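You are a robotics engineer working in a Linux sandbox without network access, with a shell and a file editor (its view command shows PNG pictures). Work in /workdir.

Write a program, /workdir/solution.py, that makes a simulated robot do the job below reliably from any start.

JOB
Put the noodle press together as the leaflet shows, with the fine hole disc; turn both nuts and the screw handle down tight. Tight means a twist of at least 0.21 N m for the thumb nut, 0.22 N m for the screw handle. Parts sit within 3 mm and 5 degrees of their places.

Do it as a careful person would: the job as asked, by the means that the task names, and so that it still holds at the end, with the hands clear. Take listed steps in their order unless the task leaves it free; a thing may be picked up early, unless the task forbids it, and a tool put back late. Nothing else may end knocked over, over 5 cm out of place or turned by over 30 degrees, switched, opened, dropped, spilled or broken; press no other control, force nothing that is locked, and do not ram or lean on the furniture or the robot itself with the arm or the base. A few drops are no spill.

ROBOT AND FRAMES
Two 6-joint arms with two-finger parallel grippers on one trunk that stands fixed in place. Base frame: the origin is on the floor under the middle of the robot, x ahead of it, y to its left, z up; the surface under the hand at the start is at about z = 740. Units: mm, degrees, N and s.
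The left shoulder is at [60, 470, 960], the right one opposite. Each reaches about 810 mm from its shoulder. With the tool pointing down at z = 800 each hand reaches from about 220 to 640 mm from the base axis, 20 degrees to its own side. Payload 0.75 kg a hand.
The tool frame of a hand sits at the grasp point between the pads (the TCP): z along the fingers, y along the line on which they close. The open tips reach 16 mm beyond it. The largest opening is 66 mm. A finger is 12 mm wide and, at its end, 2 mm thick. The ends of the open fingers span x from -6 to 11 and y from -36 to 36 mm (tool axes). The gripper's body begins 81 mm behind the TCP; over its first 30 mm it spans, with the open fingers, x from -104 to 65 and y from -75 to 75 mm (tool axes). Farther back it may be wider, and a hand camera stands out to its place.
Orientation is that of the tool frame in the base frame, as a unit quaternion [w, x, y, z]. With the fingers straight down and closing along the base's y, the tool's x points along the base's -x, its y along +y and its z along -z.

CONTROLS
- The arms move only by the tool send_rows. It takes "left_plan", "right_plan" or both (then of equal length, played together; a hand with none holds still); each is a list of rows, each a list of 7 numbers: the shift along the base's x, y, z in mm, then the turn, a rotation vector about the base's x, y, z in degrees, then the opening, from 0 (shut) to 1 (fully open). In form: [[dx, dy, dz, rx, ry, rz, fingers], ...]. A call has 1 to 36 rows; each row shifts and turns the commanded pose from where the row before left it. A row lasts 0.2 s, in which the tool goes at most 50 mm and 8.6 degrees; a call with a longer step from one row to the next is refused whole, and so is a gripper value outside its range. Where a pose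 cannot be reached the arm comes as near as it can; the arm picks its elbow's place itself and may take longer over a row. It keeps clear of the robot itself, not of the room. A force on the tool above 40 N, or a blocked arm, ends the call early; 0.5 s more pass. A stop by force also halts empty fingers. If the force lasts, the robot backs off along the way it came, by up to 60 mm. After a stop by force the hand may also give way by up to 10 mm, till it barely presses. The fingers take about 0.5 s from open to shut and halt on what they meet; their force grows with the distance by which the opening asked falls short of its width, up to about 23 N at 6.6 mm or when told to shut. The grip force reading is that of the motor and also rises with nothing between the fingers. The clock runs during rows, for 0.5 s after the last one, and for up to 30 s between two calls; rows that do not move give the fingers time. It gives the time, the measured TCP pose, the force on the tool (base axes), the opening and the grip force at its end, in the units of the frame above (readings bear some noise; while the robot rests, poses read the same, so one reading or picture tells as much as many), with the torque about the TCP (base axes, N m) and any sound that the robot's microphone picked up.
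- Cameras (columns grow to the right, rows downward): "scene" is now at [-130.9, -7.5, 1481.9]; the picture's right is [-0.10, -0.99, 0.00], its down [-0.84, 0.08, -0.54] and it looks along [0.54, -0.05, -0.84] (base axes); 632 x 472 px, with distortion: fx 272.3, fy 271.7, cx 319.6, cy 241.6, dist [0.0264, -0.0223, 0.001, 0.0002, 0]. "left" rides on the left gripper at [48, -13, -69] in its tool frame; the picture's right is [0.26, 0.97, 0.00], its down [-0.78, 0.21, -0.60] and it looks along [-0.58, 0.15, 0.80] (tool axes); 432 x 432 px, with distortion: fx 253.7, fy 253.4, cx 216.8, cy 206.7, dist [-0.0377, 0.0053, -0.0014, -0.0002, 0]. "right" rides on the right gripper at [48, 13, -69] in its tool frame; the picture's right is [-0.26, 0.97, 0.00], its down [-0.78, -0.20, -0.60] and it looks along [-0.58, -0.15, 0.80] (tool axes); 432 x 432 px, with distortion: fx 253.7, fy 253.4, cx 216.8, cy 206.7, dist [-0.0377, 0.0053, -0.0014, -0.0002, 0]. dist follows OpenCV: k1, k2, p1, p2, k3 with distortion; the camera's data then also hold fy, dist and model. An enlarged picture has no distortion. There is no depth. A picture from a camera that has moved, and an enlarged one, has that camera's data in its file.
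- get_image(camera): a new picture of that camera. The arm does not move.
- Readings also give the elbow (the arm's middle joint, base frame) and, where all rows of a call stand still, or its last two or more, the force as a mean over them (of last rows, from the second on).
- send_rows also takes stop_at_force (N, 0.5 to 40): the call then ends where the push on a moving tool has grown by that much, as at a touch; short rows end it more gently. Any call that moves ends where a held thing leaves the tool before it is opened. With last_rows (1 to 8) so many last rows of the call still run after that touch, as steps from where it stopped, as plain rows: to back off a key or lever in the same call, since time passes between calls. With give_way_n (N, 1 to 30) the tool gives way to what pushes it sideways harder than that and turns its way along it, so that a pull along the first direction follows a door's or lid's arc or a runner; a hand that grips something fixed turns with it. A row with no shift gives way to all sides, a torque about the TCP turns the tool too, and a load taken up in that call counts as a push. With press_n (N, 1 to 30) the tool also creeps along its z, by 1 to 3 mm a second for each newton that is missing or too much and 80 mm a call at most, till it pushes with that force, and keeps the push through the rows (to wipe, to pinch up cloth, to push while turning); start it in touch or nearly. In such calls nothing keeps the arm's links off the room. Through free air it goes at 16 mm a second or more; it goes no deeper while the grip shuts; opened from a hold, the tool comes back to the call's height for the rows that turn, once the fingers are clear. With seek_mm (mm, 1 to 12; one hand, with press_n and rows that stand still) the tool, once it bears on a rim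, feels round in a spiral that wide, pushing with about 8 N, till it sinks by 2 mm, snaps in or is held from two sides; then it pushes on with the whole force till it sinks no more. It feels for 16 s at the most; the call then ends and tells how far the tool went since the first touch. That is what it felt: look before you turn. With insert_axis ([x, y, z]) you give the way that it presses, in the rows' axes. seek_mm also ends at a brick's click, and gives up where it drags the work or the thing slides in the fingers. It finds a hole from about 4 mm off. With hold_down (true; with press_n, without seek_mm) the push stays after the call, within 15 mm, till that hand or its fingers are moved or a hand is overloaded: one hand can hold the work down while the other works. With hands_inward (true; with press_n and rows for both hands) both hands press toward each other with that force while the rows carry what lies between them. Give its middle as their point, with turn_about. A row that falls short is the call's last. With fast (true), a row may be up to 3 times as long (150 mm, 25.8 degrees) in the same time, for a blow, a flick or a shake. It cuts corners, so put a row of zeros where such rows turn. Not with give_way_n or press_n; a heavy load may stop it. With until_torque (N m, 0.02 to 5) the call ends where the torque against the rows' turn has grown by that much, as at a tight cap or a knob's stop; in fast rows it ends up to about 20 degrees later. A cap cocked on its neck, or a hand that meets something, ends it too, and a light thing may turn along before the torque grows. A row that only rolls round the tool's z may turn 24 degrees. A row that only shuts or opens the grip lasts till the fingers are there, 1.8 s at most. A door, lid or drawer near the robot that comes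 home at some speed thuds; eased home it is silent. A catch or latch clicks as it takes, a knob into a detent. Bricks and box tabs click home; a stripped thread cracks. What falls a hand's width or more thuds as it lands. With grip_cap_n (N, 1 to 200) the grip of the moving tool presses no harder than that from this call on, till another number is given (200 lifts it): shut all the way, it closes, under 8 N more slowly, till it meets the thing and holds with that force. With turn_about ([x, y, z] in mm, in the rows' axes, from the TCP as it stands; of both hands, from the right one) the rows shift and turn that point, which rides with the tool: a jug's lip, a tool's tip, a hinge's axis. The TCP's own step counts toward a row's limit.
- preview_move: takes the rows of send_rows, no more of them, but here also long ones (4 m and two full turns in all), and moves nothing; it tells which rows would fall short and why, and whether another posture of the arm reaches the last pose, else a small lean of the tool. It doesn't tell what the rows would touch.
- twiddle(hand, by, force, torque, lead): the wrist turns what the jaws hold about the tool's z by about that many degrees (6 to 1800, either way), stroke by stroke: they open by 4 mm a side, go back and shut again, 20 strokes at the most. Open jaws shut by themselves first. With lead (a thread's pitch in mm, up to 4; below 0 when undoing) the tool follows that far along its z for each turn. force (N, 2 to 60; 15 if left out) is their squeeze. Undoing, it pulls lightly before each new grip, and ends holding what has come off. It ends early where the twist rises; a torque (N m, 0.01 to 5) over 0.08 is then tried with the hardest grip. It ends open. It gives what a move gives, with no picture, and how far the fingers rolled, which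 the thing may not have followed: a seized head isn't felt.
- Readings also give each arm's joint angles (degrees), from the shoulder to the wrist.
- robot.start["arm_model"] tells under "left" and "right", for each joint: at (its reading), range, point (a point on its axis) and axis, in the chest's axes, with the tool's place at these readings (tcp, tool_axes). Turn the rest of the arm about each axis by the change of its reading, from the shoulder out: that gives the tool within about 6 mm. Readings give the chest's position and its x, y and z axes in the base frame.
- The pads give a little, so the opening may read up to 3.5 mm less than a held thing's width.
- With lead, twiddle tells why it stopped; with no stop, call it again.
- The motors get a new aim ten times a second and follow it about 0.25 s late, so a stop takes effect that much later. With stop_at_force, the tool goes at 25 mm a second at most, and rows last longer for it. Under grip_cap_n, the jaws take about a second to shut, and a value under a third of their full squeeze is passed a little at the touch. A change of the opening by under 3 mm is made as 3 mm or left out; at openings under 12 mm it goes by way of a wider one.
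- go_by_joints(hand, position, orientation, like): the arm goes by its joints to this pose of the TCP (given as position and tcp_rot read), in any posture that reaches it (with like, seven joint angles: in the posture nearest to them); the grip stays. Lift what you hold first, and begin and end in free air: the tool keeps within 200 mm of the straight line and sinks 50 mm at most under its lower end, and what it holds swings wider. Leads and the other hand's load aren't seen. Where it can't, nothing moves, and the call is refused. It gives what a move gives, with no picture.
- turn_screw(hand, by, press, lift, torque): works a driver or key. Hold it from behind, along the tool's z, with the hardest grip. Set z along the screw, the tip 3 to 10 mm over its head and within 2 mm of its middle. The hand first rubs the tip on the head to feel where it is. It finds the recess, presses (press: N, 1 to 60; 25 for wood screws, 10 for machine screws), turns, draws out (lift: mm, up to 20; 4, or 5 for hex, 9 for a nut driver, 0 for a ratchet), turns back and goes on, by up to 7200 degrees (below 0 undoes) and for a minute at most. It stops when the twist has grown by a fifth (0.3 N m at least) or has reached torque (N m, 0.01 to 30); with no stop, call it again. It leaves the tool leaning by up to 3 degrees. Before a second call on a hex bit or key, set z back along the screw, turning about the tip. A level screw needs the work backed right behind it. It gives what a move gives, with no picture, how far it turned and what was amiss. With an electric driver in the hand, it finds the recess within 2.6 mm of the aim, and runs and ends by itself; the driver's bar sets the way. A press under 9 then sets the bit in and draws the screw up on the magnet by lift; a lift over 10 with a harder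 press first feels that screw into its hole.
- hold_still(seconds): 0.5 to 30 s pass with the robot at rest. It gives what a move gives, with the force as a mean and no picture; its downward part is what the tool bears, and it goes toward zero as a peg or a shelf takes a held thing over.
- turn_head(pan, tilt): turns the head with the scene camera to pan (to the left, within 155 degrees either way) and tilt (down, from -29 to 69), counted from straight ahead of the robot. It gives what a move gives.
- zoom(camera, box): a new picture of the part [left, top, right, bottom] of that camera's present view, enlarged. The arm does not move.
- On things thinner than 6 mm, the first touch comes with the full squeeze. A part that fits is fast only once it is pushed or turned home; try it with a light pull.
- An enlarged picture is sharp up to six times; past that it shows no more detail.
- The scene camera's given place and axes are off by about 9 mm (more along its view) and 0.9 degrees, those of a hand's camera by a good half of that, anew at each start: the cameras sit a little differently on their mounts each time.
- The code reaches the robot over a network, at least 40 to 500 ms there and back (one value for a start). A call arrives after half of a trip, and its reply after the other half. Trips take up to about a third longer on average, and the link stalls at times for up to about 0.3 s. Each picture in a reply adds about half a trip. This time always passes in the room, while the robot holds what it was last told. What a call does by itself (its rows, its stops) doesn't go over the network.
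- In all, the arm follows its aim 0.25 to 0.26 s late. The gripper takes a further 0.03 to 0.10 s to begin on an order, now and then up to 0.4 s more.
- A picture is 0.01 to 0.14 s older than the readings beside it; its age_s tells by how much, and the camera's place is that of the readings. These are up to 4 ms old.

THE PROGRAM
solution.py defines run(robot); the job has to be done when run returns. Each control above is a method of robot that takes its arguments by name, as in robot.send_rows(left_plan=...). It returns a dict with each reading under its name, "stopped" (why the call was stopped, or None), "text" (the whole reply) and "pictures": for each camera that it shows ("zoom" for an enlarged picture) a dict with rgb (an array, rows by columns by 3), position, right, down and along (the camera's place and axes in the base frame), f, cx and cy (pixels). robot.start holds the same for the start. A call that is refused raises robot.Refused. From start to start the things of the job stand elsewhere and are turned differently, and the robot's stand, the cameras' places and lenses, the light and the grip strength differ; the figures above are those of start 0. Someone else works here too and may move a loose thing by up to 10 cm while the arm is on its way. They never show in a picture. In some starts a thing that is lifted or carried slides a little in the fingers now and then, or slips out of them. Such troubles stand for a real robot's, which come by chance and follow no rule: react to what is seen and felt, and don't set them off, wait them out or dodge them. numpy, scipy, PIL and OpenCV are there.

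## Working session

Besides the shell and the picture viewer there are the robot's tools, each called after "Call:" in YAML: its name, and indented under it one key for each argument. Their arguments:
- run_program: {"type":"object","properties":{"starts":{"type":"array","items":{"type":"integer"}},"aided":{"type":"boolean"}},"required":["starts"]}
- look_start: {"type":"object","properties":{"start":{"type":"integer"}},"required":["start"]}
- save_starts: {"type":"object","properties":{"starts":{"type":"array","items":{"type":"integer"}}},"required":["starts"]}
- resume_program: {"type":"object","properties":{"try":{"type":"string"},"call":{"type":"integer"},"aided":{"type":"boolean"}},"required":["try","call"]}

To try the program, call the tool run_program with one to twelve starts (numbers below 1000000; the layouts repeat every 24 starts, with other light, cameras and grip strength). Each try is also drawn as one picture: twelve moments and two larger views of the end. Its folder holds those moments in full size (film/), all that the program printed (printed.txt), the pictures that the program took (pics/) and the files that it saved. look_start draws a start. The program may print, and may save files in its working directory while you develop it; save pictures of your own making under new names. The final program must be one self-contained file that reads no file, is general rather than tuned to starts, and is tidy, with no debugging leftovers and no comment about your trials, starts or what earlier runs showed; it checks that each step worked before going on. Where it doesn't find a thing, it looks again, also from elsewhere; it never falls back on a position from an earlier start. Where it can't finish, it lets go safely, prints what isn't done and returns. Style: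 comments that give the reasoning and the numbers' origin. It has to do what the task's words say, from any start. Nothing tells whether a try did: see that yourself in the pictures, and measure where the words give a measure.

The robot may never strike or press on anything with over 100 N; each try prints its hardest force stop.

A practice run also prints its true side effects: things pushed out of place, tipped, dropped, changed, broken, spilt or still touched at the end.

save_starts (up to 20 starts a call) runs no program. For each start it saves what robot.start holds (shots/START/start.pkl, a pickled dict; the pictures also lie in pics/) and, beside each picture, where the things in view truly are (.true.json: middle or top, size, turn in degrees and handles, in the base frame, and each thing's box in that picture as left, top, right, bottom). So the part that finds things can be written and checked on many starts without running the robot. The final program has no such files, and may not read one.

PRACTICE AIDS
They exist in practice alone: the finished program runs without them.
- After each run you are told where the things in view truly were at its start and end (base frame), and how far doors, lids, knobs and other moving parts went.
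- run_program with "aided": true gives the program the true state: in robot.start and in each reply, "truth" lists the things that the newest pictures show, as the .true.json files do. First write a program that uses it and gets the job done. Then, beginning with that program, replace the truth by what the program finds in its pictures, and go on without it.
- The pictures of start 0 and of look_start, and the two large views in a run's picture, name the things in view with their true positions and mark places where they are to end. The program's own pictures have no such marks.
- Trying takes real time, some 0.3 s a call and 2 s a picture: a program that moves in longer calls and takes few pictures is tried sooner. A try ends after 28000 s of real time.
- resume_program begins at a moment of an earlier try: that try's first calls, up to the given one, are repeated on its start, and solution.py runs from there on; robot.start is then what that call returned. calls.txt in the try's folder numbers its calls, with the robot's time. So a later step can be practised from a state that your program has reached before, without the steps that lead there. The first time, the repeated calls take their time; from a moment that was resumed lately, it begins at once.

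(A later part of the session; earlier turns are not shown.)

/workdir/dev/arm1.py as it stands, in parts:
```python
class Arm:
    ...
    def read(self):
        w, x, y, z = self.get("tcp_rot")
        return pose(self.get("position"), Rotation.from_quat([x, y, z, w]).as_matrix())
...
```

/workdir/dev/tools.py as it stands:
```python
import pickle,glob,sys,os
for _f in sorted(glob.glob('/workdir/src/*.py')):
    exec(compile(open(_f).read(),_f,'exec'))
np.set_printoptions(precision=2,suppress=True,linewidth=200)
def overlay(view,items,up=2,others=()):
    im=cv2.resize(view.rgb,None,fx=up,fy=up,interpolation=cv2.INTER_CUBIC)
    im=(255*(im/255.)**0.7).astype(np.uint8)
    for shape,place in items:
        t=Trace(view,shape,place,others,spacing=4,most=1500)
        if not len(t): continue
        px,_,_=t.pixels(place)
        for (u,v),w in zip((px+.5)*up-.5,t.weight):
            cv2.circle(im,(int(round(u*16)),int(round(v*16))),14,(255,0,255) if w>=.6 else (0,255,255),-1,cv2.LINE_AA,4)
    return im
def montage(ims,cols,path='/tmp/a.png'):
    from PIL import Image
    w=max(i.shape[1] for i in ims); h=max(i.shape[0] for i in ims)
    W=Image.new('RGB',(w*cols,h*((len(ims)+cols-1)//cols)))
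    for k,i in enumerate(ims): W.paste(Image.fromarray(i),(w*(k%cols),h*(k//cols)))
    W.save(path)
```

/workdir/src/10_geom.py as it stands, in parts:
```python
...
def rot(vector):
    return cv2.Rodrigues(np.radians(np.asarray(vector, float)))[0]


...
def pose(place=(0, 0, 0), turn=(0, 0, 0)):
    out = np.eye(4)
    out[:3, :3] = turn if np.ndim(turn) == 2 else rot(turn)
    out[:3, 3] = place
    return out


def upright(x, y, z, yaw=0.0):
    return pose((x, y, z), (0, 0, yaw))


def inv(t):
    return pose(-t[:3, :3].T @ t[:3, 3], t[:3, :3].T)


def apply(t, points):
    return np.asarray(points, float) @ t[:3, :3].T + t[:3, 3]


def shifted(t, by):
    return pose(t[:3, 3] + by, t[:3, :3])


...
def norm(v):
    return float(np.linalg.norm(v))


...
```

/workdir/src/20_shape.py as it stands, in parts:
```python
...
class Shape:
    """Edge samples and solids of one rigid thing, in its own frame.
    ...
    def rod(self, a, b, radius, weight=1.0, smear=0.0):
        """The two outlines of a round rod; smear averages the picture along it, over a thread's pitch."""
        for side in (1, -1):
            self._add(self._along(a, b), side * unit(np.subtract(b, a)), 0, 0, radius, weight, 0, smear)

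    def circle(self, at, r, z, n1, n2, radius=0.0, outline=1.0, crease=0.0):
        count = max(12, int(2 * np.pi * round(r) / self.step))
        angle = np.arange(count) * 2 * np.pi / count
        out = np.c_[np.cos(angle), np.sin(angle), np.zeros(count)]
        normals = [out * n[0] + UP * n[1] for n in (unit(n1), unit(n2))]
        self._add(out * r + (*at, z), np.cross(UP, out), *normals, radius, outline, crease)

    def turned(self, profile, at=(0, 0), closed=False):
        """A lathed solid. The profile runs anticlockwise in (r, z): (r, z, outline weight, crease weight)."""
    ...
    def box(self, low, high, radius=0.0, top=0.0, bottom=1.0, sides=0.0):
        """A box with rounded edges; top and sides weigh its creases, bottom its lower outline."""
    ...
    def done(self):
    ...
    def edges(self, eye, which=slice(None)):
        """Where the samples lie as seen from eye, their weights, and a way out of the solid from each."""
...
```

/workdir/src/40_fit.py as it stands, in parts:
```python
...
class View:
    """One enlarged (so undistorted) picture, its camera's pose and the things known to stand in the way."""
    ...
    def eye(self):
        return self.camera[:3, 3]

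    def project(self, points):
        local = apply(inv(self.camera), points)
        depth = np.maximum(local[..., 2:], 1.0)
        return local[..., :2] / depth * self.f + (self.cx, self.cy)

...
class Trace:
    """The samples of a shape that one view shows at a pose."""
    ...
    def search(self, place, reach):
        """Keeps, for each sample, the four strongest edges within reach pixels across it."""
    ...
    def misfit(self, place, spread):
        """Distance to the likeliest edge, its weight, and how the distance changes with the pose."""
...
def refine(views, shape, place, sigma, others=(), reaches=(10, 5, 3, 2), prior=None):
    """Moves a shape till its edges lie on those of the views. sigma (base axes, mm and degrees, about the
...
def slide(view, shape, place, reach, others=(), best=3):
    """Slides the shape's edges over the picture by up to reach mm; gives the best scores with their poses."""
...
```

Call:
run_program:
  starts: [1]
  aided: true

```text
start 1: the program ran to its end; ended at 138 s after 79 calls; force stops 0; side effects: none; picture: runs/007_start1/film.png
truly, at the start (base frame, mm): press frame middle [390.0, 58.0, 850.0], turned 7.0 degrees; catch dish middle [620.0, 393.0, 748.0], turned -11.0 degrees; fine hole disc middle [354.0, 294.0, 753.0], turned -82.0 degrees; press barrel middle [558.0, 169.0, 770.0], turned -99.0 degrees; press piston middle [359.0, -69.0, 777.0], turned 86.0 degrees; cross bar middle [398.0, -306.0, 751.0], turned 117.0 degrees; thumb nut middle [553.0, -223.0, 748.0], turned -153.0 degrees; thumb nut middle [489.0, -177.0, 748.0], turned 157.0 degrees; screw handle middle [536.0, -85.0, 752.0], turned -69.0 degrees; star disc middle [350.0, 190.0, 753.0], turned -90.0 degrees
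truly, at the end (base frame, mm): press frame middle [390.0, 58.0, 850.0], turned 7.0 degrees; catch dish middle [620.0, 393.0, 748.0], turned -11.0 degrees; fine hole disc middle [354.0, 294.0, 753.0], turned -82.0 degrees; press barrel middle [520.0, 111.0, 770.0], turned -98.0 degrees; press piston middle [359.0, -69.0, 777.0], turned 86.0 degrees; cross bar middle [398.0, -306.0, 751.0], turned 117.0 degrees; thumb nut middle [553.0, -223.0, 748.0], turned -153.0 degrees; thumb nut middle [489.0, -177.0, 748.0], turned 157.0 degrees; screw handle middle [536.0, -85.0, 752.0], turned -69.0 degrees
7 ] [4.1, -0.1, -0.9]
   fine [-4.05 -1.25 -0.1  -0.61  0.32 -0.34] [ 0.12 -0.43  0.82 -1.81 -0.12  1.86] [5.5, -1.6, -0.7]
   fine [-2.65 -0.75 -0.9   0.08  0.14 -0.33] [-0.09 -0.15  0.5  -0.18 -0.17  0.44] [4.7, -0.6, -1.1]
press barrel [-31.16  26.28 115.1  180.     1.38 180.  ]
[-31.16  28.99 101.08  -0.    27.93   0.  ]
   fine [-1.44 -0.59 -0.8  -0.41  0.08 -0.13] [ 0.04 -0.03  0.36 -0.96 -0.39  0.91] [4.6, -3.5, -0.9]
   fine [ 0.36 -1.29  1.1  -0.36 -0.17 -0.1 ] [-0.03 -0.04 -0.04 -0.41 -0.19  0.43] [4.3, -3.4, -1.0]
   fine [-0.04  0.11  0.1  -0.03 -0.    0.3 ] [-0.04 -0.01  0.03  0.11  0.02 -0.41] [1.9, -1.5, -0.6]
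press piston [  53.28   19.17  129.28 -180.      8.45  180.  ]
[ 53.28  20.53 116.55   0.    20.92  -0.  ]
   fine [ 7.77 -3.7   0.9  -0.99 -1.87 -1.19] [-0.05  0.06 -0.16 -6.5  -0.04  6.28] [1.9, 4.0, -0.7]
   fine [ 2.77 -5.4  -2.1  -0.7  -0.45 -0.98] [-0.22  0.05  0.4  -2.9  -0.09  3.05] [-2.2, -4.6, -2.1]
   fine [ 2.57 -0.4   0.8   0.02 -0.53 -0.44] [-0.07  0.02 -0.09 -1.5  -0.19  1.6 ] [2.5, 2.5, -0.4]
thumb nut [  26.6    26.29  119.95 -180.      6.24  180.  ]
[ 26.6   28.06 106.74  -0.    23.21  -0.  ]
   fine [-1.51 -3.95 -0.3  -0.93 -0.24 -0.41] [ 0.1  -0.34  0.64 -2.75 -0.09  2.61] [-1.8, -0.1, -0.3]
   fine [ 1.89 -3.35 -0.4  -0.1  -0.04 -0.59] [-0.34  0.11 -0.04 -0.58 -0.07  0.68] [0.1, -0.6, -1.0]
   fine [ 0.49  0.65  1.   -0.17 -0.31  0.08] [ 0.18 -0.07 -0.03 -0.84 -0.1   0.74] [3.0, 2.4, -1.1]
thumb nut [  34.32   22.88  127.22 -180.     10.1  -180.  ]
[ 34.32  23.89 114.64   0.    19.47  -0.  ]
   fine [ 2.31  2.47  0.4   0.03 -0.33  0.15] [ 0.17  0.3  -0.55 -0.47  0.01  0.33] [4.4, 3.7, -1.4]
   fine [-0.09 -1.53  1.1   0.03  0.07 -0.43] [-0.13 -0.23  0.17 -0.23  0.14  0.53] [2.8, 0.8, -2.5]
   fine [-1.49 -0.53  0.8  -0.03  0.26  0.17] [-0.03 -0.23  0.16  0.48  0.33 -0.64] [0.0, 0.3, -1.9]
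screw handle [ 38.96  33.39 105.07   0.     1.54  -0.  ]
   fine [-2.17  0.71 -0.5   0.35  0.63  0.54] [ -0.16   0.01   0.23  31.4    0.36 -31.5 ] [3.0, 1.4, -2.5]
   fine [-1.17  1.91  0.6   0.85  0.2   0.28] [ -0.06  -0.09   0.23  36.3   -0.24 -36.1 ] [1.1, 1.0, -1.5]
   fine [ 0.63  1.31  1.4   0.92 -0.39 -0.02] [ -0.06   0.01   0.23  35.5   -0.94 -35.2 ] [2.1, 0.4, -2.9]
['stopped', 'text', '1.81 times; it has an f, cx and cy of its own', 'truth', 'pictures'] [[-0.1  -1.16 -1.2  -3.7  -0.12 -0.3 ]
 [ 0.41  1.6   1.82  0.3   0.12  3.64]] [[ -0.71  -0.85   0.03  -4.19  -0.55 -82.98]
 [ -0.03   1.39   1.22  82.5    0.75   4.38]]
```

```bash
cd /workdir; D=$(ls -d runs/* | tail -1); cat $D/printed.txt | head -50; python3 - <<E
exec(open('/workdir/dev/tools.py').read())
L=pickle.load(open('$D/log.pkl','rb'))
montage([(255*(e['pic']['rgb']/255.)**.7).astype(np.uint8) for e in L if e['tag']!='full'],4)
E
```

```text
press frame [ 57.99   6.92 117.01   0.    16.07  -0.  ]
   fine [-2.69 -3.51 -2.8   0.05  0.7   0.82] [-0.5  -0.33  0.96  4.79 -0.24 -5.26] [-1.0, 0.9, -0.1]
   fine [-2.89 -4.01 -5.   -0.68  0.84  0.27] [-0.25 -0.03  0.69  2.28  0.41 -2.36] [-2.2, -3.5, -4.5]
   fine [-1.99 -0.71 -1.8  -0.06  0.28 -0.15] [ 0.2  -0.03  0.37 -0.15 -0.1   0.49] [-0.2, 1.0, -2.1]
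press frame [ 57.99  18.59 116.42   0.     4.99   0.  ]
   fine [-2.49 -1.27  0.7   0.16  0.44  0.49] [-0.11 -0.4   0.47  8.36  0.1  -8.54] [-0.9, -1.0, -0.7]
   fine [-0.29  0.53  1.9   0.32 -0.06  0.48] [-0.11 -0.21  0.08  5.48 -0.1  -5.87] [-0.1, 0.3, -1.2]
   fine [-2.09  0.83 -0.8   0.13  0.22  0.14] [ 0.11  0.11  0.08  3.2  -0.19 -3.  ] [0.8, 3.1, -2.1]
catch dish [  -7.84   27.82  116.7  -180.      4.52  180.  ]
[ -7.84  29.92 103.15  -0.    24.93   0.  ]
   fine [-4.95 -0.75  1.   -0.51  0.07 -0.32] [ 0.12 -0.75  1.24 -1.62 -0.44  1.7 ] [4.1, -0.1, -0.9]
   fine [-4.05 -1.25 -0.1  -0.61  0.32 -0.34] [ 0.12 -0.43  0.82 -1.81 -0.12  1.86] [5.5, -1.6, -0.7]
   fine [-2.65 -0.75 -0.9   0.08  0.14 -0.33] [-0.09 -0.15  0.5  -0.18 -0.17  0.44] [4.7, -0.6, -1.1]
press barrel [-31.16  26.28 115.1  180.     1.38 180.  ]
[-31.16  28.99 101.08  -0.    27.93   0.  ]
   fine [-1.44 -0.59 -0.8  -0.41  0.08 -0.13] [ 0.04 -0.03  0.36 -0.96 -0.39  0.91] [4.6, -3.5, -0.9]
   fine [ 0.36 -1.29  1.1  -0.36 -0.17 -0.1 ] [-0.03 -0.04 -0.04 -0.41 -0.19  0.43] [4.3, -3.4, -1.0]
   fine [-0.04  0.11  0.1  -0.03 -0.    0.3 ] [-0.04 -0.01  0.03  0.11  0.02 -0.41] [1.9, -1.5, -0.6]
press piston [  53.28   19.17  129.28 -180.      8.45  180.  ]
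[ 53.28  20.53 116.55   0.    20.92  -0.  ]
   fine [ 7.77 -3.7   0.9  -0.99 -1.87 -1.19] [-0.05  0.06 -0.16 -6.5  -0.04  6.28] [1.9, 4.0, -0.7]
   fine [ 2.77 -5.4  -2.1  -0.7  -0.45 -0.98] [-0.22  0.05  0.4  -2.9  -0.09  3.05] [-2.2, -4.6, -2.1]
   fine [ 2.57 -0.4   0.8   0.02 -0.53 -0.44] [-0.07  0.02 -0.09 -1.5  -0.19  1.6 ] [2.5, 2.5, -0.4]
thumb nut [  26.6    26.29  119.95 -180.      6.24  180.  ]
[ 26.6   28.06 106.74  -0.    23.21  -0.  ]
   fine [-1.51 -3.95 -0.3  -0.93 -0.24 -0.41] [ 0.1  -0.34  0.64 -2.75 -0.09  2.61] [-1.8, -0.1, -0.3]
   fine [ 1.89 -3.35 -0.4  -0.1  -0.04 -0.59] [-0.34  0.11 -0.04 -0.58 -0.07  0.68] [0.1, -0.6, -1.0]
   fine [ 0.49  0.65  1.   -0.17 -0.31  0.08] [ 0.18 -0.07 -0.03 -0.84 -0.1   0.74] [3.0, 2.4, -1.1]
thumb nut [  34.32   22.88  127.22 -180.     10.1  -180.  ]
[ 34.32  23.89 114.64   0.    19.47  -0.  ]
   fine [ 2.31  2.47  0.4   0.03 -0.33  0.15] [ 0.17  0.3  -0.55 -0.47  0.01  0.33] [4.4, 3.7, -1.4]
   fine [-0.09 -1.53  1.1   0.03  0.07 -0.43] [-0.13 -0.23  0.17 -0.23  0.14  0.53] [2.8, 0.8, -2.5]
   fine [-1.49 -0.53  0.8  -0.03  0.26  0.17] [-0.03 -0.23  0.16  0.48  0.33 -0.64] [0.0, 0.3, -1.9]
screw handle [ 38.96  33.39 105.07   0.     1.54  -0.  ]
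   fine [-2.17  0.71 -0.5   0.35  0.63  0.54] [ -0.16   0.01   0.23  31.4    0.36 -31.5 ] [3.0, 1.4, -2.5]
   fine [-1.17  1.91  0.6   0.85  0.2   0.28] [ -0.06  -0.09   0.23  36.3   -0.24 -36.1 ] [1.1, 1.0, -1.5]
   fine [ 0.63  1.31  1.4   0.92 -0.39 -0.02] [ -0.06   0.01   0.23  35.5   -0.94 -35.2 ] [2.1, 0.4, -2.9]
['stopped', 'text', '1.81 times; it has an f, cx and cy of its own', 'truth', 'pictures'] [[-0.1  -1.16 -1.2  -3.7  -0.12 -0.3 ]
 [ 0.41  1.6   1.82  0.3   0.12  3.64]] [[ -0.71  -0.85   0.03  -4.19  -0.55 -82.98]
 [ -0.03   1.39   1.22  82.5    0.75   4.38]]
```

View /tmp/a.png

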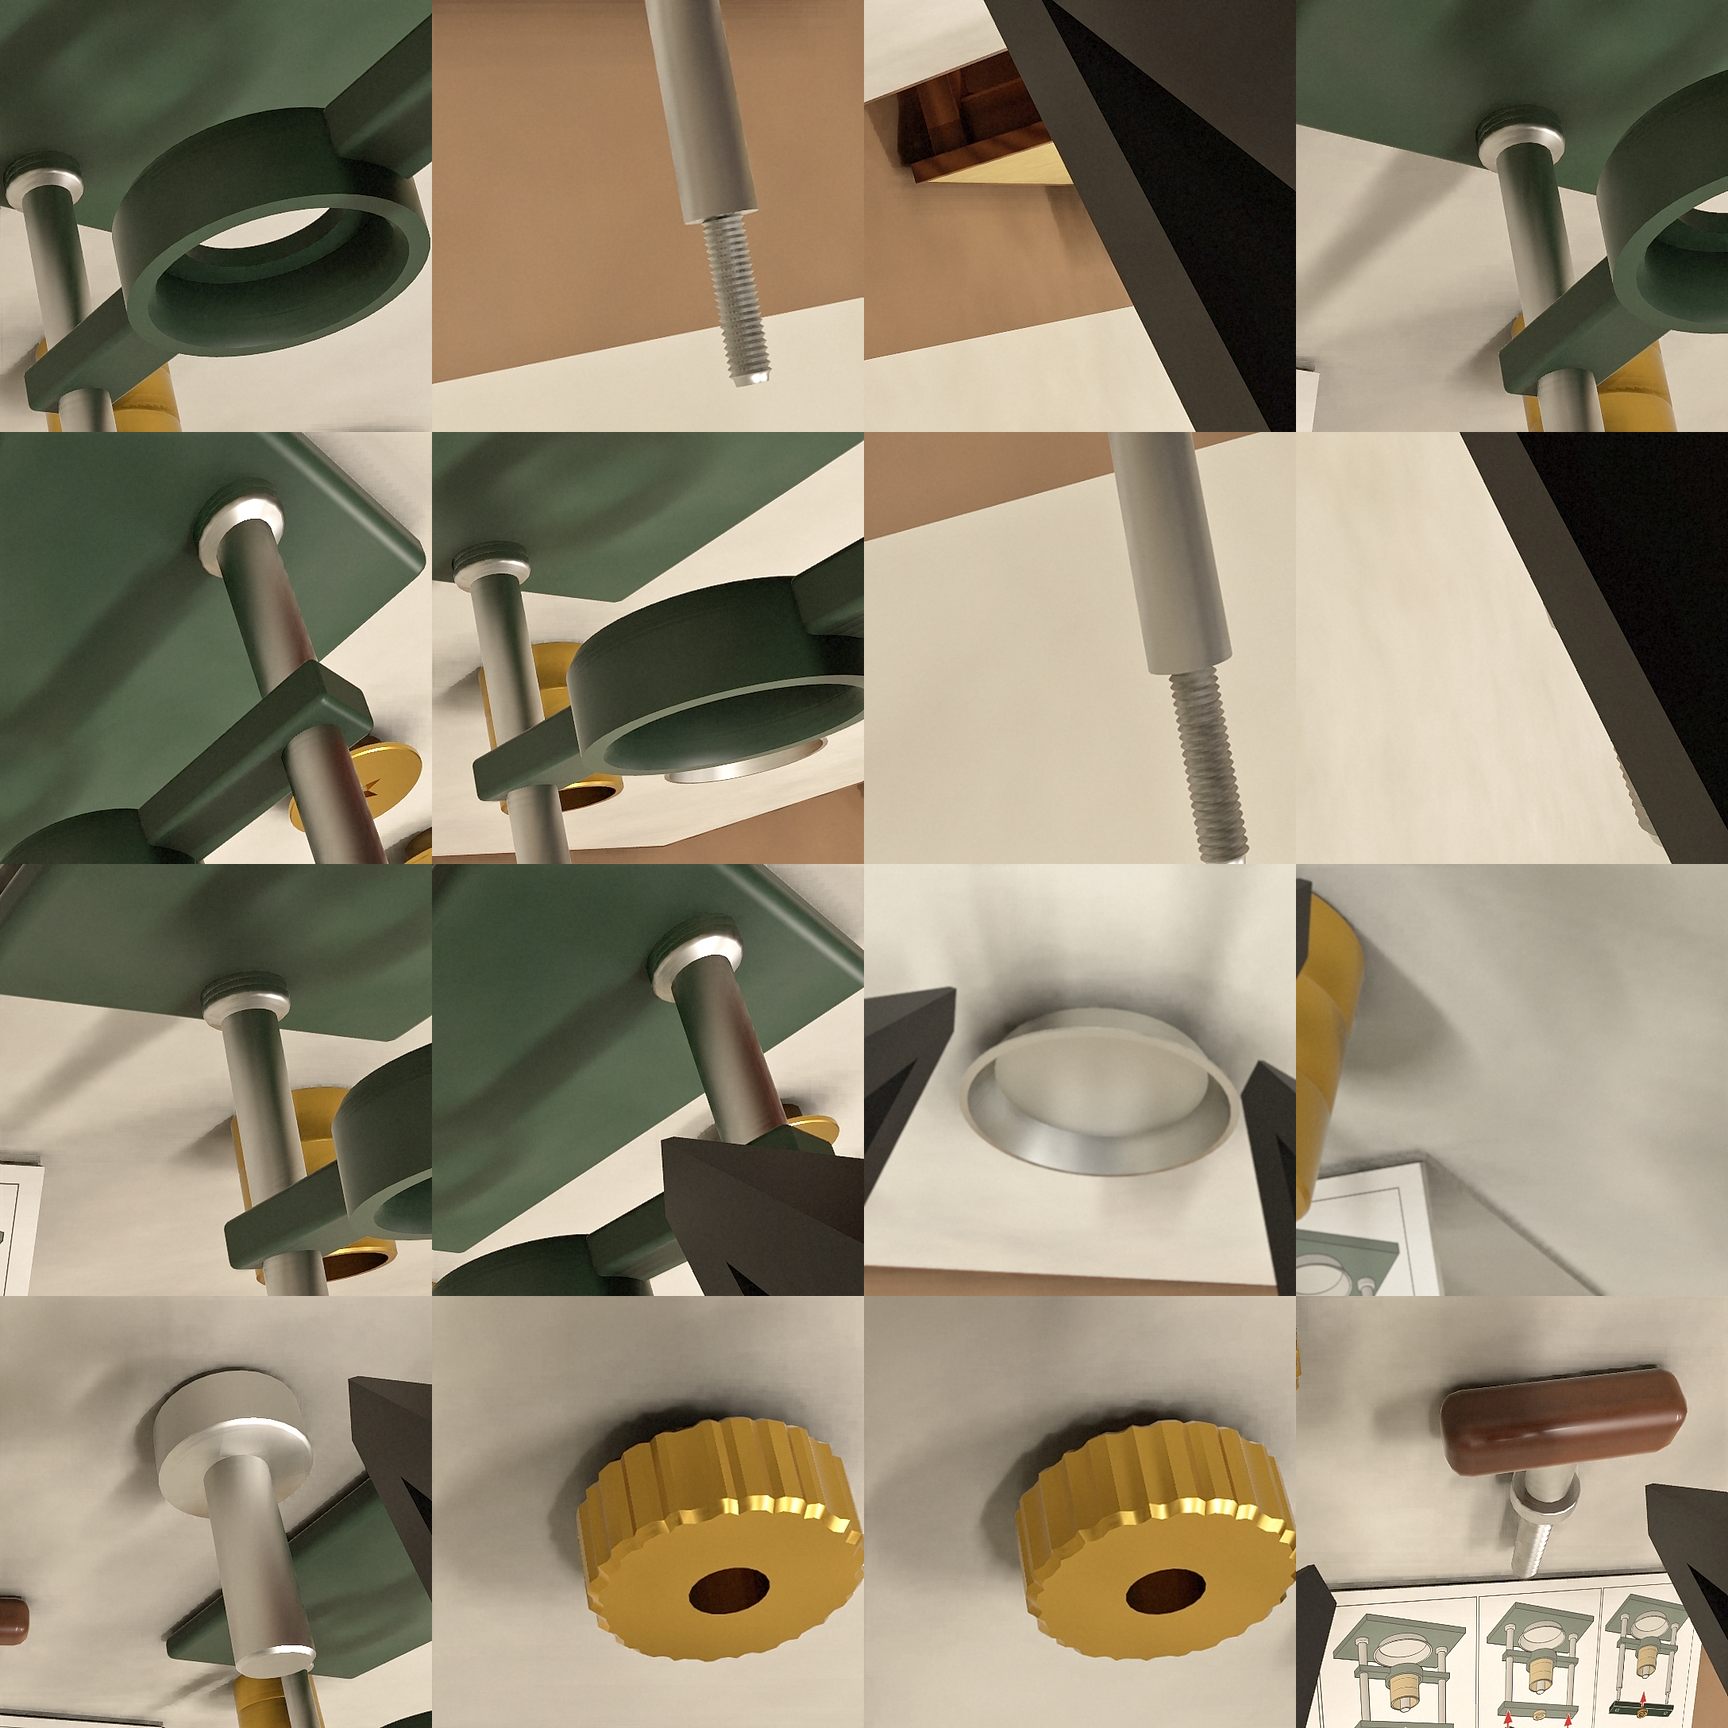

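```bash
cd /workdir; cat > dev/dims.py <<'E'
exec(open('/workdir/dev/tools.py').read())
def frame(p):
    s=Shape(); s.box((-95,-65,0),(95,65,p['bh']),p['br'],bottom=.5)
    for k in(-1,1):
        x=k*p['px']
        s.rod((x,0,21),(x,0,p['sz']),p['pr'])
        s.rod((x,0,p['sz']+1),(x,0,218),p['sr'],.6,2.5)
        s.turned([(p['fr'],p['bh'],0,0),(p['fr'],p['fz'],.3,0),(p['pr'],p['fz']+2,0,0),(p['pr'],p['sz'],1,.3),(3.6,p['sz'],0,0),(3.6,219,0,0),(p['tr'],220,1,.3),(0,220,0,0)],(x,0))
        lo,hi=sorted((k*(p['ro']-2),k*p['bl']))
        s.box((lo,-p['bw'],p['b0']),(hi,p['bw'],p['b1']),p['bbr'])
    s.turned([(p['rh'],p['r0'],1,0),(p['ro'],p['r0'],1,0),(p['ro'],p['r1'],1,.5),(p['ri'],p['r1'],1,.5),(p['ri2'],p['rl'],0,.3),(p['rh'],p['rl'],1,.3)],closed=True)
    s.rod((0,0,p['r0']),(0,0,p['r1']),p['ro'])
    return s.done()
def dish(p):
    s=Shape(); s.turned([(0,0,0,0),(p['r0'],0,1,0),(p['r1'],p['z1'],1,0),(p['r2'],p['h'],1,.5),(p['r3'],p['h'],1,1),(p['r4'],p['t'],0,1),(0,p['t'],0,0)]); return s.done()
def disc(p):
    s=Shape(1.); s.turned([(0,0,0,0),(p['r']-p['c0'],0,1,0),(p['r'],p['c0'],1,0),(p['r'],3-p['c'],1,0),(p['r']-p['c'],3,1,0),(0,3,0,0)]); return s.done()
def barrel(p):
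    s=Shape(); s.turned([(p['ri'],0,1,0),(25-p['c0'],0,1,0),(25,p['c0'],1,0),(25,60-p['c'],1,0),(25-p['c'],60,1,0),(p['ri'],60,1,1)],closed=True); s.rod((0,0,2),(0,0,58),25); return s.done()
def piston(p):
    s=Shape(1.); s.turned([(0,0,0,0),(p['r']-p['c0'],0,1,0),(p['r'],p['c0'],1,0),(p['r'],p['h']-p['c'],1,0),(p['r']-p['c'],p['h'],1,0),(p['rs'],p['h'],0,.4),(p['rs'],75-p['c1'],1,0),(p['rs']-p['c1'],75,1,.3),(0,75,0,0)])
    s.rod((0,0,2),(0,0,14),p['r']); s.rod((0,0,20),(0,0,73),p['rs']); return s.done()
def bar(p):
    s=Shape(); s.box((-92,-p['w'],0),(92,p['w'],p['h']),p['br'],top=.3,bottom=.6)
    for k in(-1,1): s.circle((k*p['px'],0),p['hr'],p['h'],(0,1),(-1,0),0,1,1)
    s.turned([(p['ro'],p['h'],0,1),(p['ro'],p['z'],1,.3),(p['ri'],p['z'],1,.5),(p['ri']-2,p['z']-2,0,0),(0,p['z']-2,0,0)]); s.rod((0,0,15),(0,0,21),p['ro'])
    return s.done()
def nut(p):
    s=Shape(.8); s.turned([(p['ri'],0,0,0),(p['rh'],0,1,0),(p['rh'],p['z0'],0,0),(p['r'],p['z0'],.6,0),(p['r'],16-p['c'],.6,0),(p['r']-p['c'],16,.6,0),(p['ri'],16,1,1)],closed=True); s.rod((0,0,4),(0,0,15),14.9); return s.done()
def screw(p):
    s=Shape(1.); s.box((-31,-p['w'],p['h0']),(31,p['w'],99),p['br'])
    s.turned([(0,0,0,0),(p['tr'],0,1,0),(5,1.5,0,0),(5,p['c0'],0,0),(p['cr'],p['c0'],1,.5),(p['cr'],p['c1'],1,.5),(p['nr'],p['c1'],0,.3),(p['nr'],p['h0']+2,0,0)])
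    s.rod((0,0,3),(0,0,55),p['sr'],.6,4); s.rod((0,0,p['c0']),(0,0,p['c1']),p['cr']); s.rod((0,0,p['c1']),(0,0,p['h0']),p['nr'])
    return s.done()
M={'press frame':(frame,dict(bh=12,br=2,px=75,pr=8,sz=190,sr=3.7,fr=12,fz=18,tr=3,bl=88,bw=11,b0=60,b1=72,bbr=1.5,ro=33,ri=27,ri2=26,rh=20,r0=56,r1=80,rl=62)),
'catch dish':(dish,dict(r0=42,r1=50,z1=15.5,r2=50.5,h=17,r3=47,r4=40,t=2)),
'fine hole disc':(disc,dict(r=25.3,c=.7,c0=.7)),
'press barrel':(barrel,dict(ri=21.5,c=1,c0=1)),
'press piston':(piston,dict(r=21,h=16,c=1,c0=1,rs=8,c1=1)),
'cross bar':(bar,dict(w=14,h=14,br=.3,px=75,hr=4.7,ro=15,z=22,ri=8.5)),
'thumb nut':(nut,dict(ri=4.2,rh=11,z0=3,r=14.7,c=1)),
'screw handle':(screw,dict(w=9,h0=81,br=5,tr=4,c0=58,c1=64,cr=11,nr=7,sr=5.3))}
def true_pose(t):
    c=np.array(t['centre'])
    if t['name']=='screw handle':
        R=rot((0,0,t['yaw']))@rot((93,0,0))
        return [pose(c-r[:,2]*49.5,r) for r in (R,rot((0,0,180))@R)]
    return [upright(c[0],c[1],t['foot_top_z'][0],t['yaw'])]
def collect(name,runs):
    out=[]
    for r in runs:
        for e in pickle.load(open(f'/workdir/runs/{r}/log.pkl','rb')):
            if e['tag']!=name: continue
            v=View(e['pic']); ts=[t for t in e['truth'] if t['name']==name]
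            if not ts: continue
            t=min(ts,key=lambda t:norm(v.project(np.array(t['centre']))-216))
            out.append((v,true_pose(t),e))
    return out
def locate(v,sh,places):
    best=None
    for P in places:
        for sc,d in slide(v,sh,P,35):
            f=refine([v],sh,shifted(P,d),[15,15,15,4,4,4],reaches=(16,10,6,3,2))
            if best is None or f.score>best.score: best=f
    return best
def bundle(name,obs,p,fixed=(),rounds=(6,4,3,2,2),ps=2.):
    fn=M[name][0]; keys=[k for k in p if k not in fixed]
    for reach in rounds:
        sh=fn(p); H=np.eye(len(keys))/ps**2; g=np.zeros(len(keys))
        var=[]
        for k in keys:
            s2=fn({**p,k:p[k]+.01})
            if len(s2.point)!=len(sh.point): s2=fn({**p,k:p[k]-.01}); var.append((s2,-.01))
            else: var.append((s2,.01))
        for o in obs:
            v=o[0]; f=refine([v],sh,o[1],[15,15,15,4,4,4],reaches=(reach,)); o[1]=P=f.place; o[2]=f.score
            t=Trace(v,sh,P); t.search(P,reach); dist,lk,dr,w=t.misfit(P,max(.8,reach/3))
            J=np.c_[dr,np.radians(np.cross(w-P[:3,3],dr))]; eye=apply(inv(P),v.eye)
            Jp=np.array([((s2.edges(eye,t.which)[0]-t.points)@P[:3,:3].T*dr).sum(1)/d if len(s2.point)==len(sh.point) else 0*dist for s2,d in var]).T
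            Jp[abs(Jp)>200]=0
            W=t.weight*lk/2
            A=J.T@(J*W[:,None])+np.diag(1/np.square([15.,15,15,3,3,3])); B=J.T@(Jp*W[:,None]); Ai=np.linalg.inv(A)
            H+=Jp.T@(Jp*W[:,None])-B.T@Ai@B; g+=Jp.T@(W*dist)-B.T@Ai@(J.T@(W*dist))
        d=np.linalg.solve(H,g)
        for k,x in zip(keys,d): p[k]+=float(x)
    print(name,{k:(round(p[k],2),round(float(s),2)) for k,s in zip(keys,np.sqrt(np.diag(np.linalg.inv(H))))},np.array([o[2] for o in obs]))
    return p
if __name__=='__main__':
    ims=[]
    for name in sys.argv[1:]:
        fn,p=M[name]; sh=fn(p); obs=[]
        for v,Ps,e in collect(name,['006_start1','006_start7','007_start1']):
            f=locate(v,sh,Ps)
            if f and f.score>.2: obs.append([v,f.place,f.score])
        p=bundle(name,obs,p,rounds=(10,10,8,8,6,6,4,4,3,2,2)); sh=fn(p)
        k=12//(len(sys.argv)-1)
        ims+=[overlay(o[0],[(sh,o[1])],1)[:432,:432] for o in (obs[-k//2:]+obs[1:1+k//2])]
    montage(ims,4)
E
time python3 dev/dims.py 'press frame'
```

```text
Traceback (most recent call last):
  File "/workdir/dev/dims.py", line 93, in <module>
    f=locate(v,sh,Ps)
  File "/workdir/dev/dims.py", line 63, in locate
    f=refine([v],sh,shifted(P,d),[15,15,15,4,4,4],reaches=(16,10,6,3,2))
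  File "/workdir/src/40_fit.py", line 150, in refine
    traces = [t for t in (Trace(v, shape, place, others) for v in views) if len(t) > 3]
                         ^^^^^^^^^^^^^^^^^^^^^^^^^^^^^^^^^^^^^^^^^^^^^^^
  File "/workdir/src/40_fit.py", line 150, in <genexpr>
    traces = [t for t in (Trace(v, shape, place, others) for v in views) if len(t) > 3]
                          ~~~~~^^^^^^^^^^^^^^^^^^^^^^^^^
  File "/workdir/src/40_fit.py", line 81, in __init__
    which = which[np.arange(0, len(which), stride).astype(int)]
            ~~~~~^^^^^^^^^^^^^^^^^^^^^^^^^^^^^^^^^^^^^^^^^^^^^^
IndexError: index 1321 is out of bounds for axis 0 with size 1321

real	0m1.491s
user	0m1.564s
sys	0m0.138s
```

View /tmp/a.png

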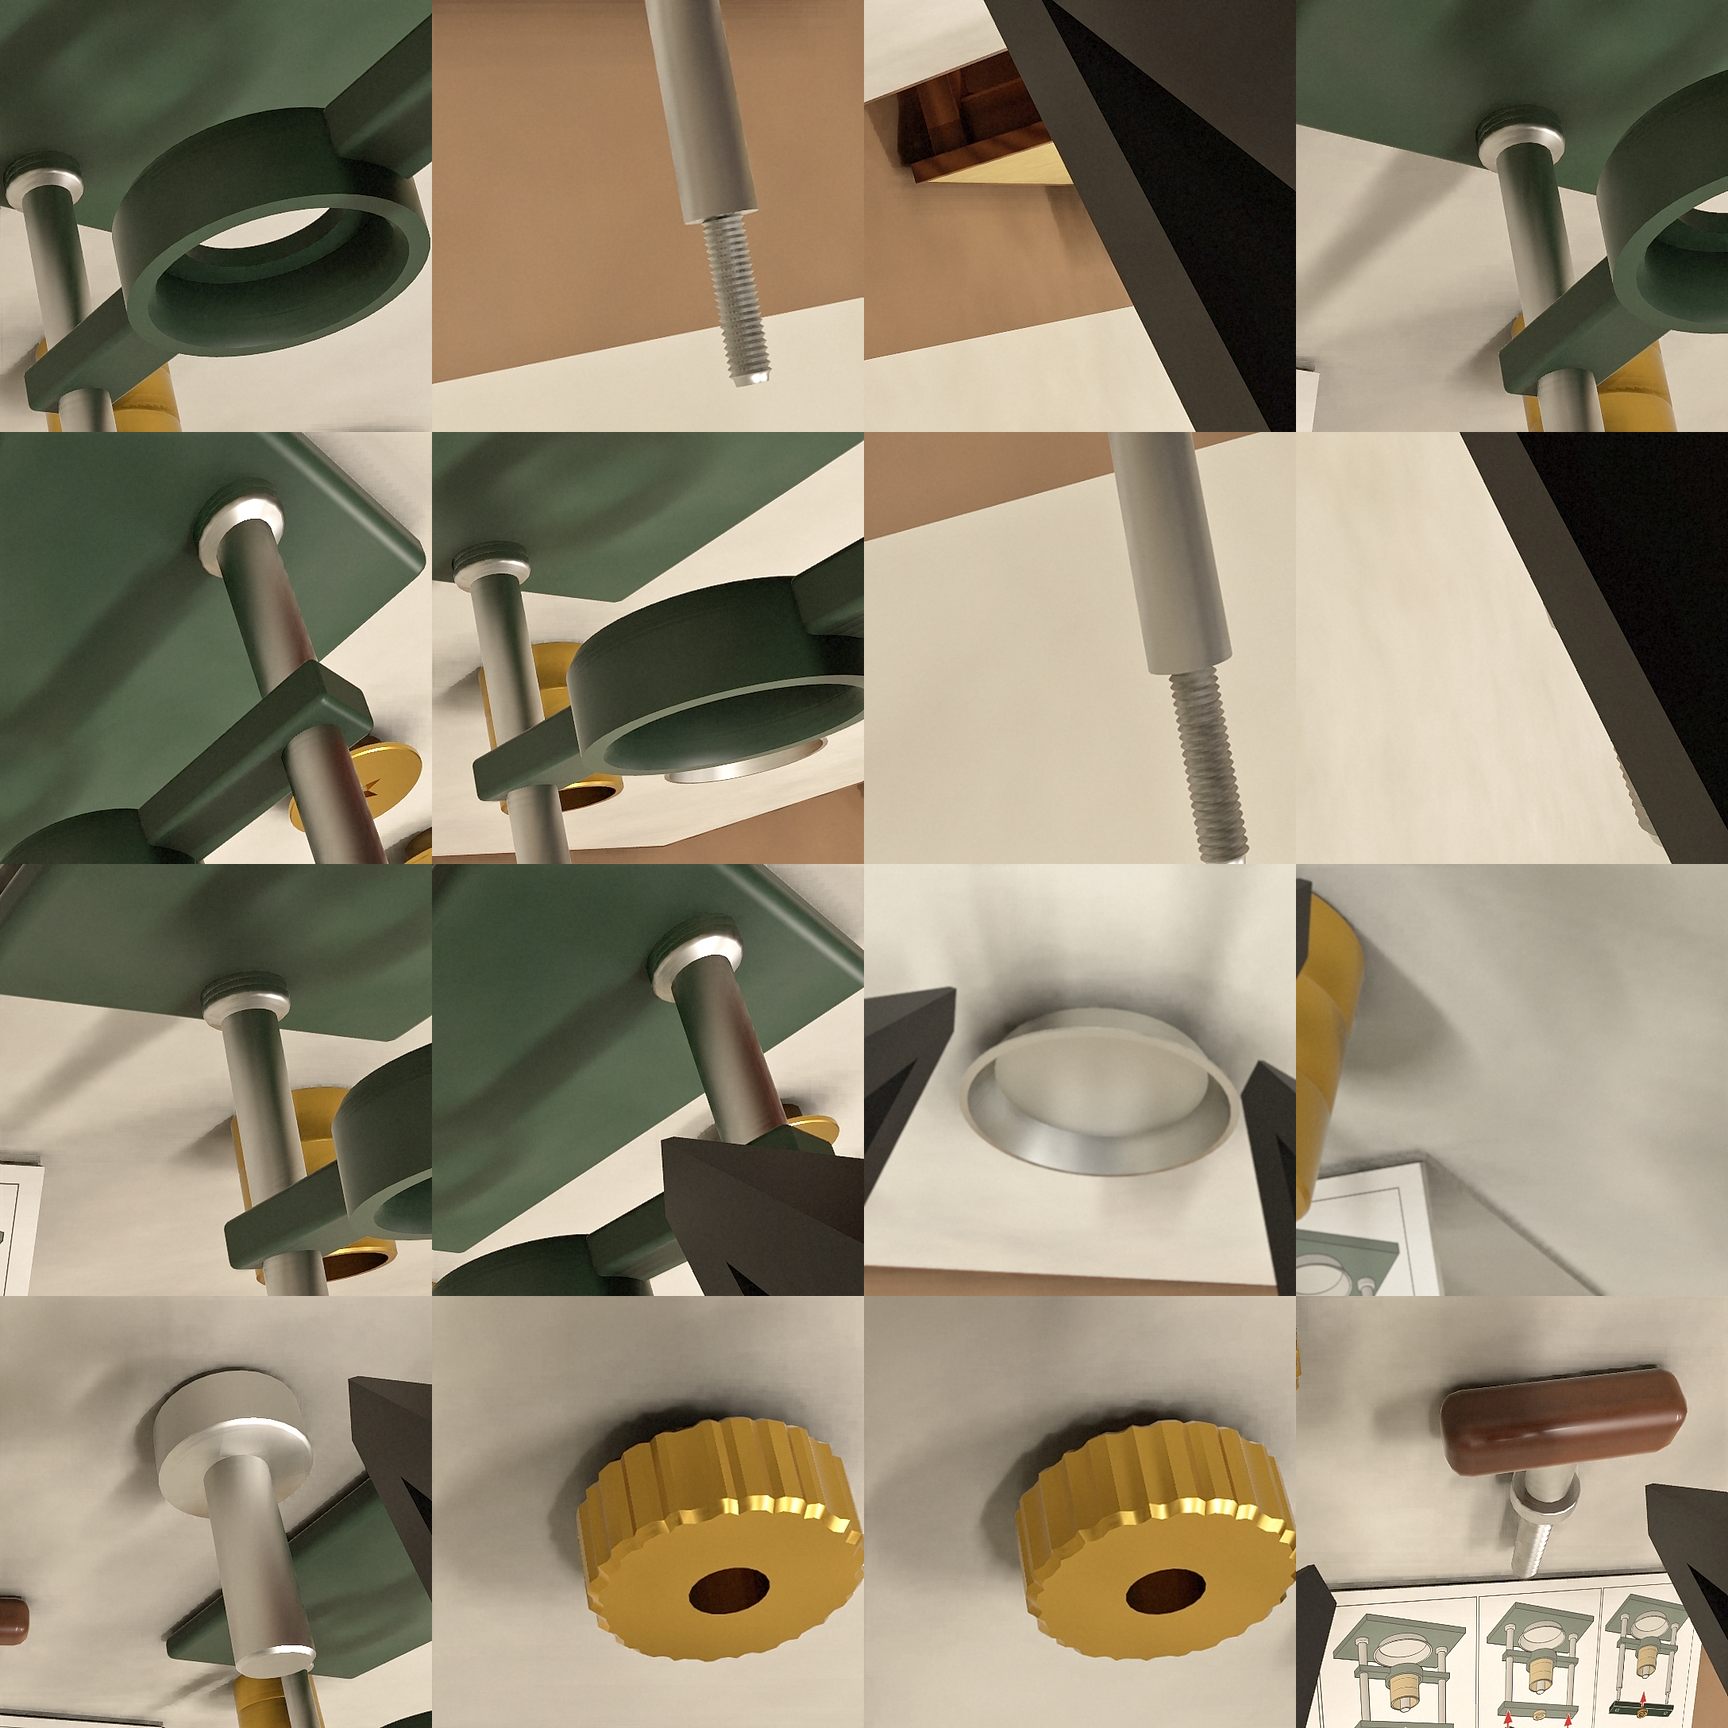

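```bash
cd /workdir; sed -i 's/which = which\[np.arange(0, len(which), stride).astype(int)\]/which = which[np.arange(0, len(which) - 0.5, stride).astype(int)]/' src/40_fit.py; time python3 dev/dims.py 'press frame'
```

```text
press frame {'bh': (18.68, 0.74), 'br': (8.86, 0.88), 'px': (75.23, 0.16), 'pr': (6.95, 0.02), 'sz': (193.81, 0.23), 'sr': (3.83, 0.05), 'fr': (10.16, 0.48), 'fz': (22.71, 0.89), 'tr': (3.54, 0.18), 'bl': (86.52, 0.22), 'bw': (10.91, 0.11), 'b0': (63.76, 0.39), 'b1': (76.21, 0.39), 'bbr': (2.61, 0.45), 'ro': (32.91, 0.08), 'ri': (28.34, 0.08), 'ri2': (26.88, 0.28), 'rh': (20.63, 0.14), 'r0': (61.07, 0.38), 'r1': (83.93, 0.35), 'rl': (66.28, 0.43)} [0.72 0.47 0.63 0.43 0.67 0.4  0.64 0.66 0.7  0.86 0.37 0.5  0.42 0.97 0.62 0.37]
real	0m9.409s
user	0m9.600s
sys	0m0.156s
```

```bash
cd /workdir; cat > /tmp/t.py <<'E'
__name__='x'; exec(open('/workdir/dev/dims.py').read())
import json; from PIL import Image
name='press frame'; fn,p=M[name]; p.update(pr=7,sz=194,b0=62,b1=74,r0=58,r1=82,rl=64,bl=86.5,fr=11)
sh=fn(p); obs=[]
C=collect(name,['006_start1','006_start7'])
pic=json.load(open('runs/002_start4/pics/008_zoom.json')); pic['rgb']=np.array(Image.open('runs/002_start4/pics/008_zoom.png').convert('RGB'))
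C.append((View(pic),[upright(477,-5,740,-112)],0))
for v,Ps,e in C:
    f=locate(v,sh,Ps); obs.append([v,f.place,f.score])
p=bundle(name,obs,p,fixed=('br','bbr','tr'),rounds=(8,8,6,6,4,4,3,2,2),ps=1); sh=fn(p)
montage([overlay(o[0],[(sh,o[1])],2) for o in (obs[-1],obs[6])],2)
E
python3 /tmp/t.py
```

```text
press frame {'bh': (12.0, 1.0), 'px': (75.63, 0.1), 'pr': (6.96, 0.03), 'sz': (197.02, 0.48), 'sr': (4.01, 0.12), 'fr': (10.52, 0.4), 'fz': (18.61, 0.91), 'bl': (86.0, 0.16), 'bw': (10.89, 0.08), 'b0': (66.55, 0.3), 'b1': (78.03, 0.28), 'ro': (33.17, 0.06), 'ri': (28.41, 0.08), 'ri2': (27.67, 0.3), 'rh': (19.85, 0.14), 'r0': (64.56, 0.33), 'r1': (86.18, 0.23), 'rl': (65.45, 0.5)} [0.75 0.54 0.63 0.57 0.7  0.61 0.65 0.46 0.69]
```

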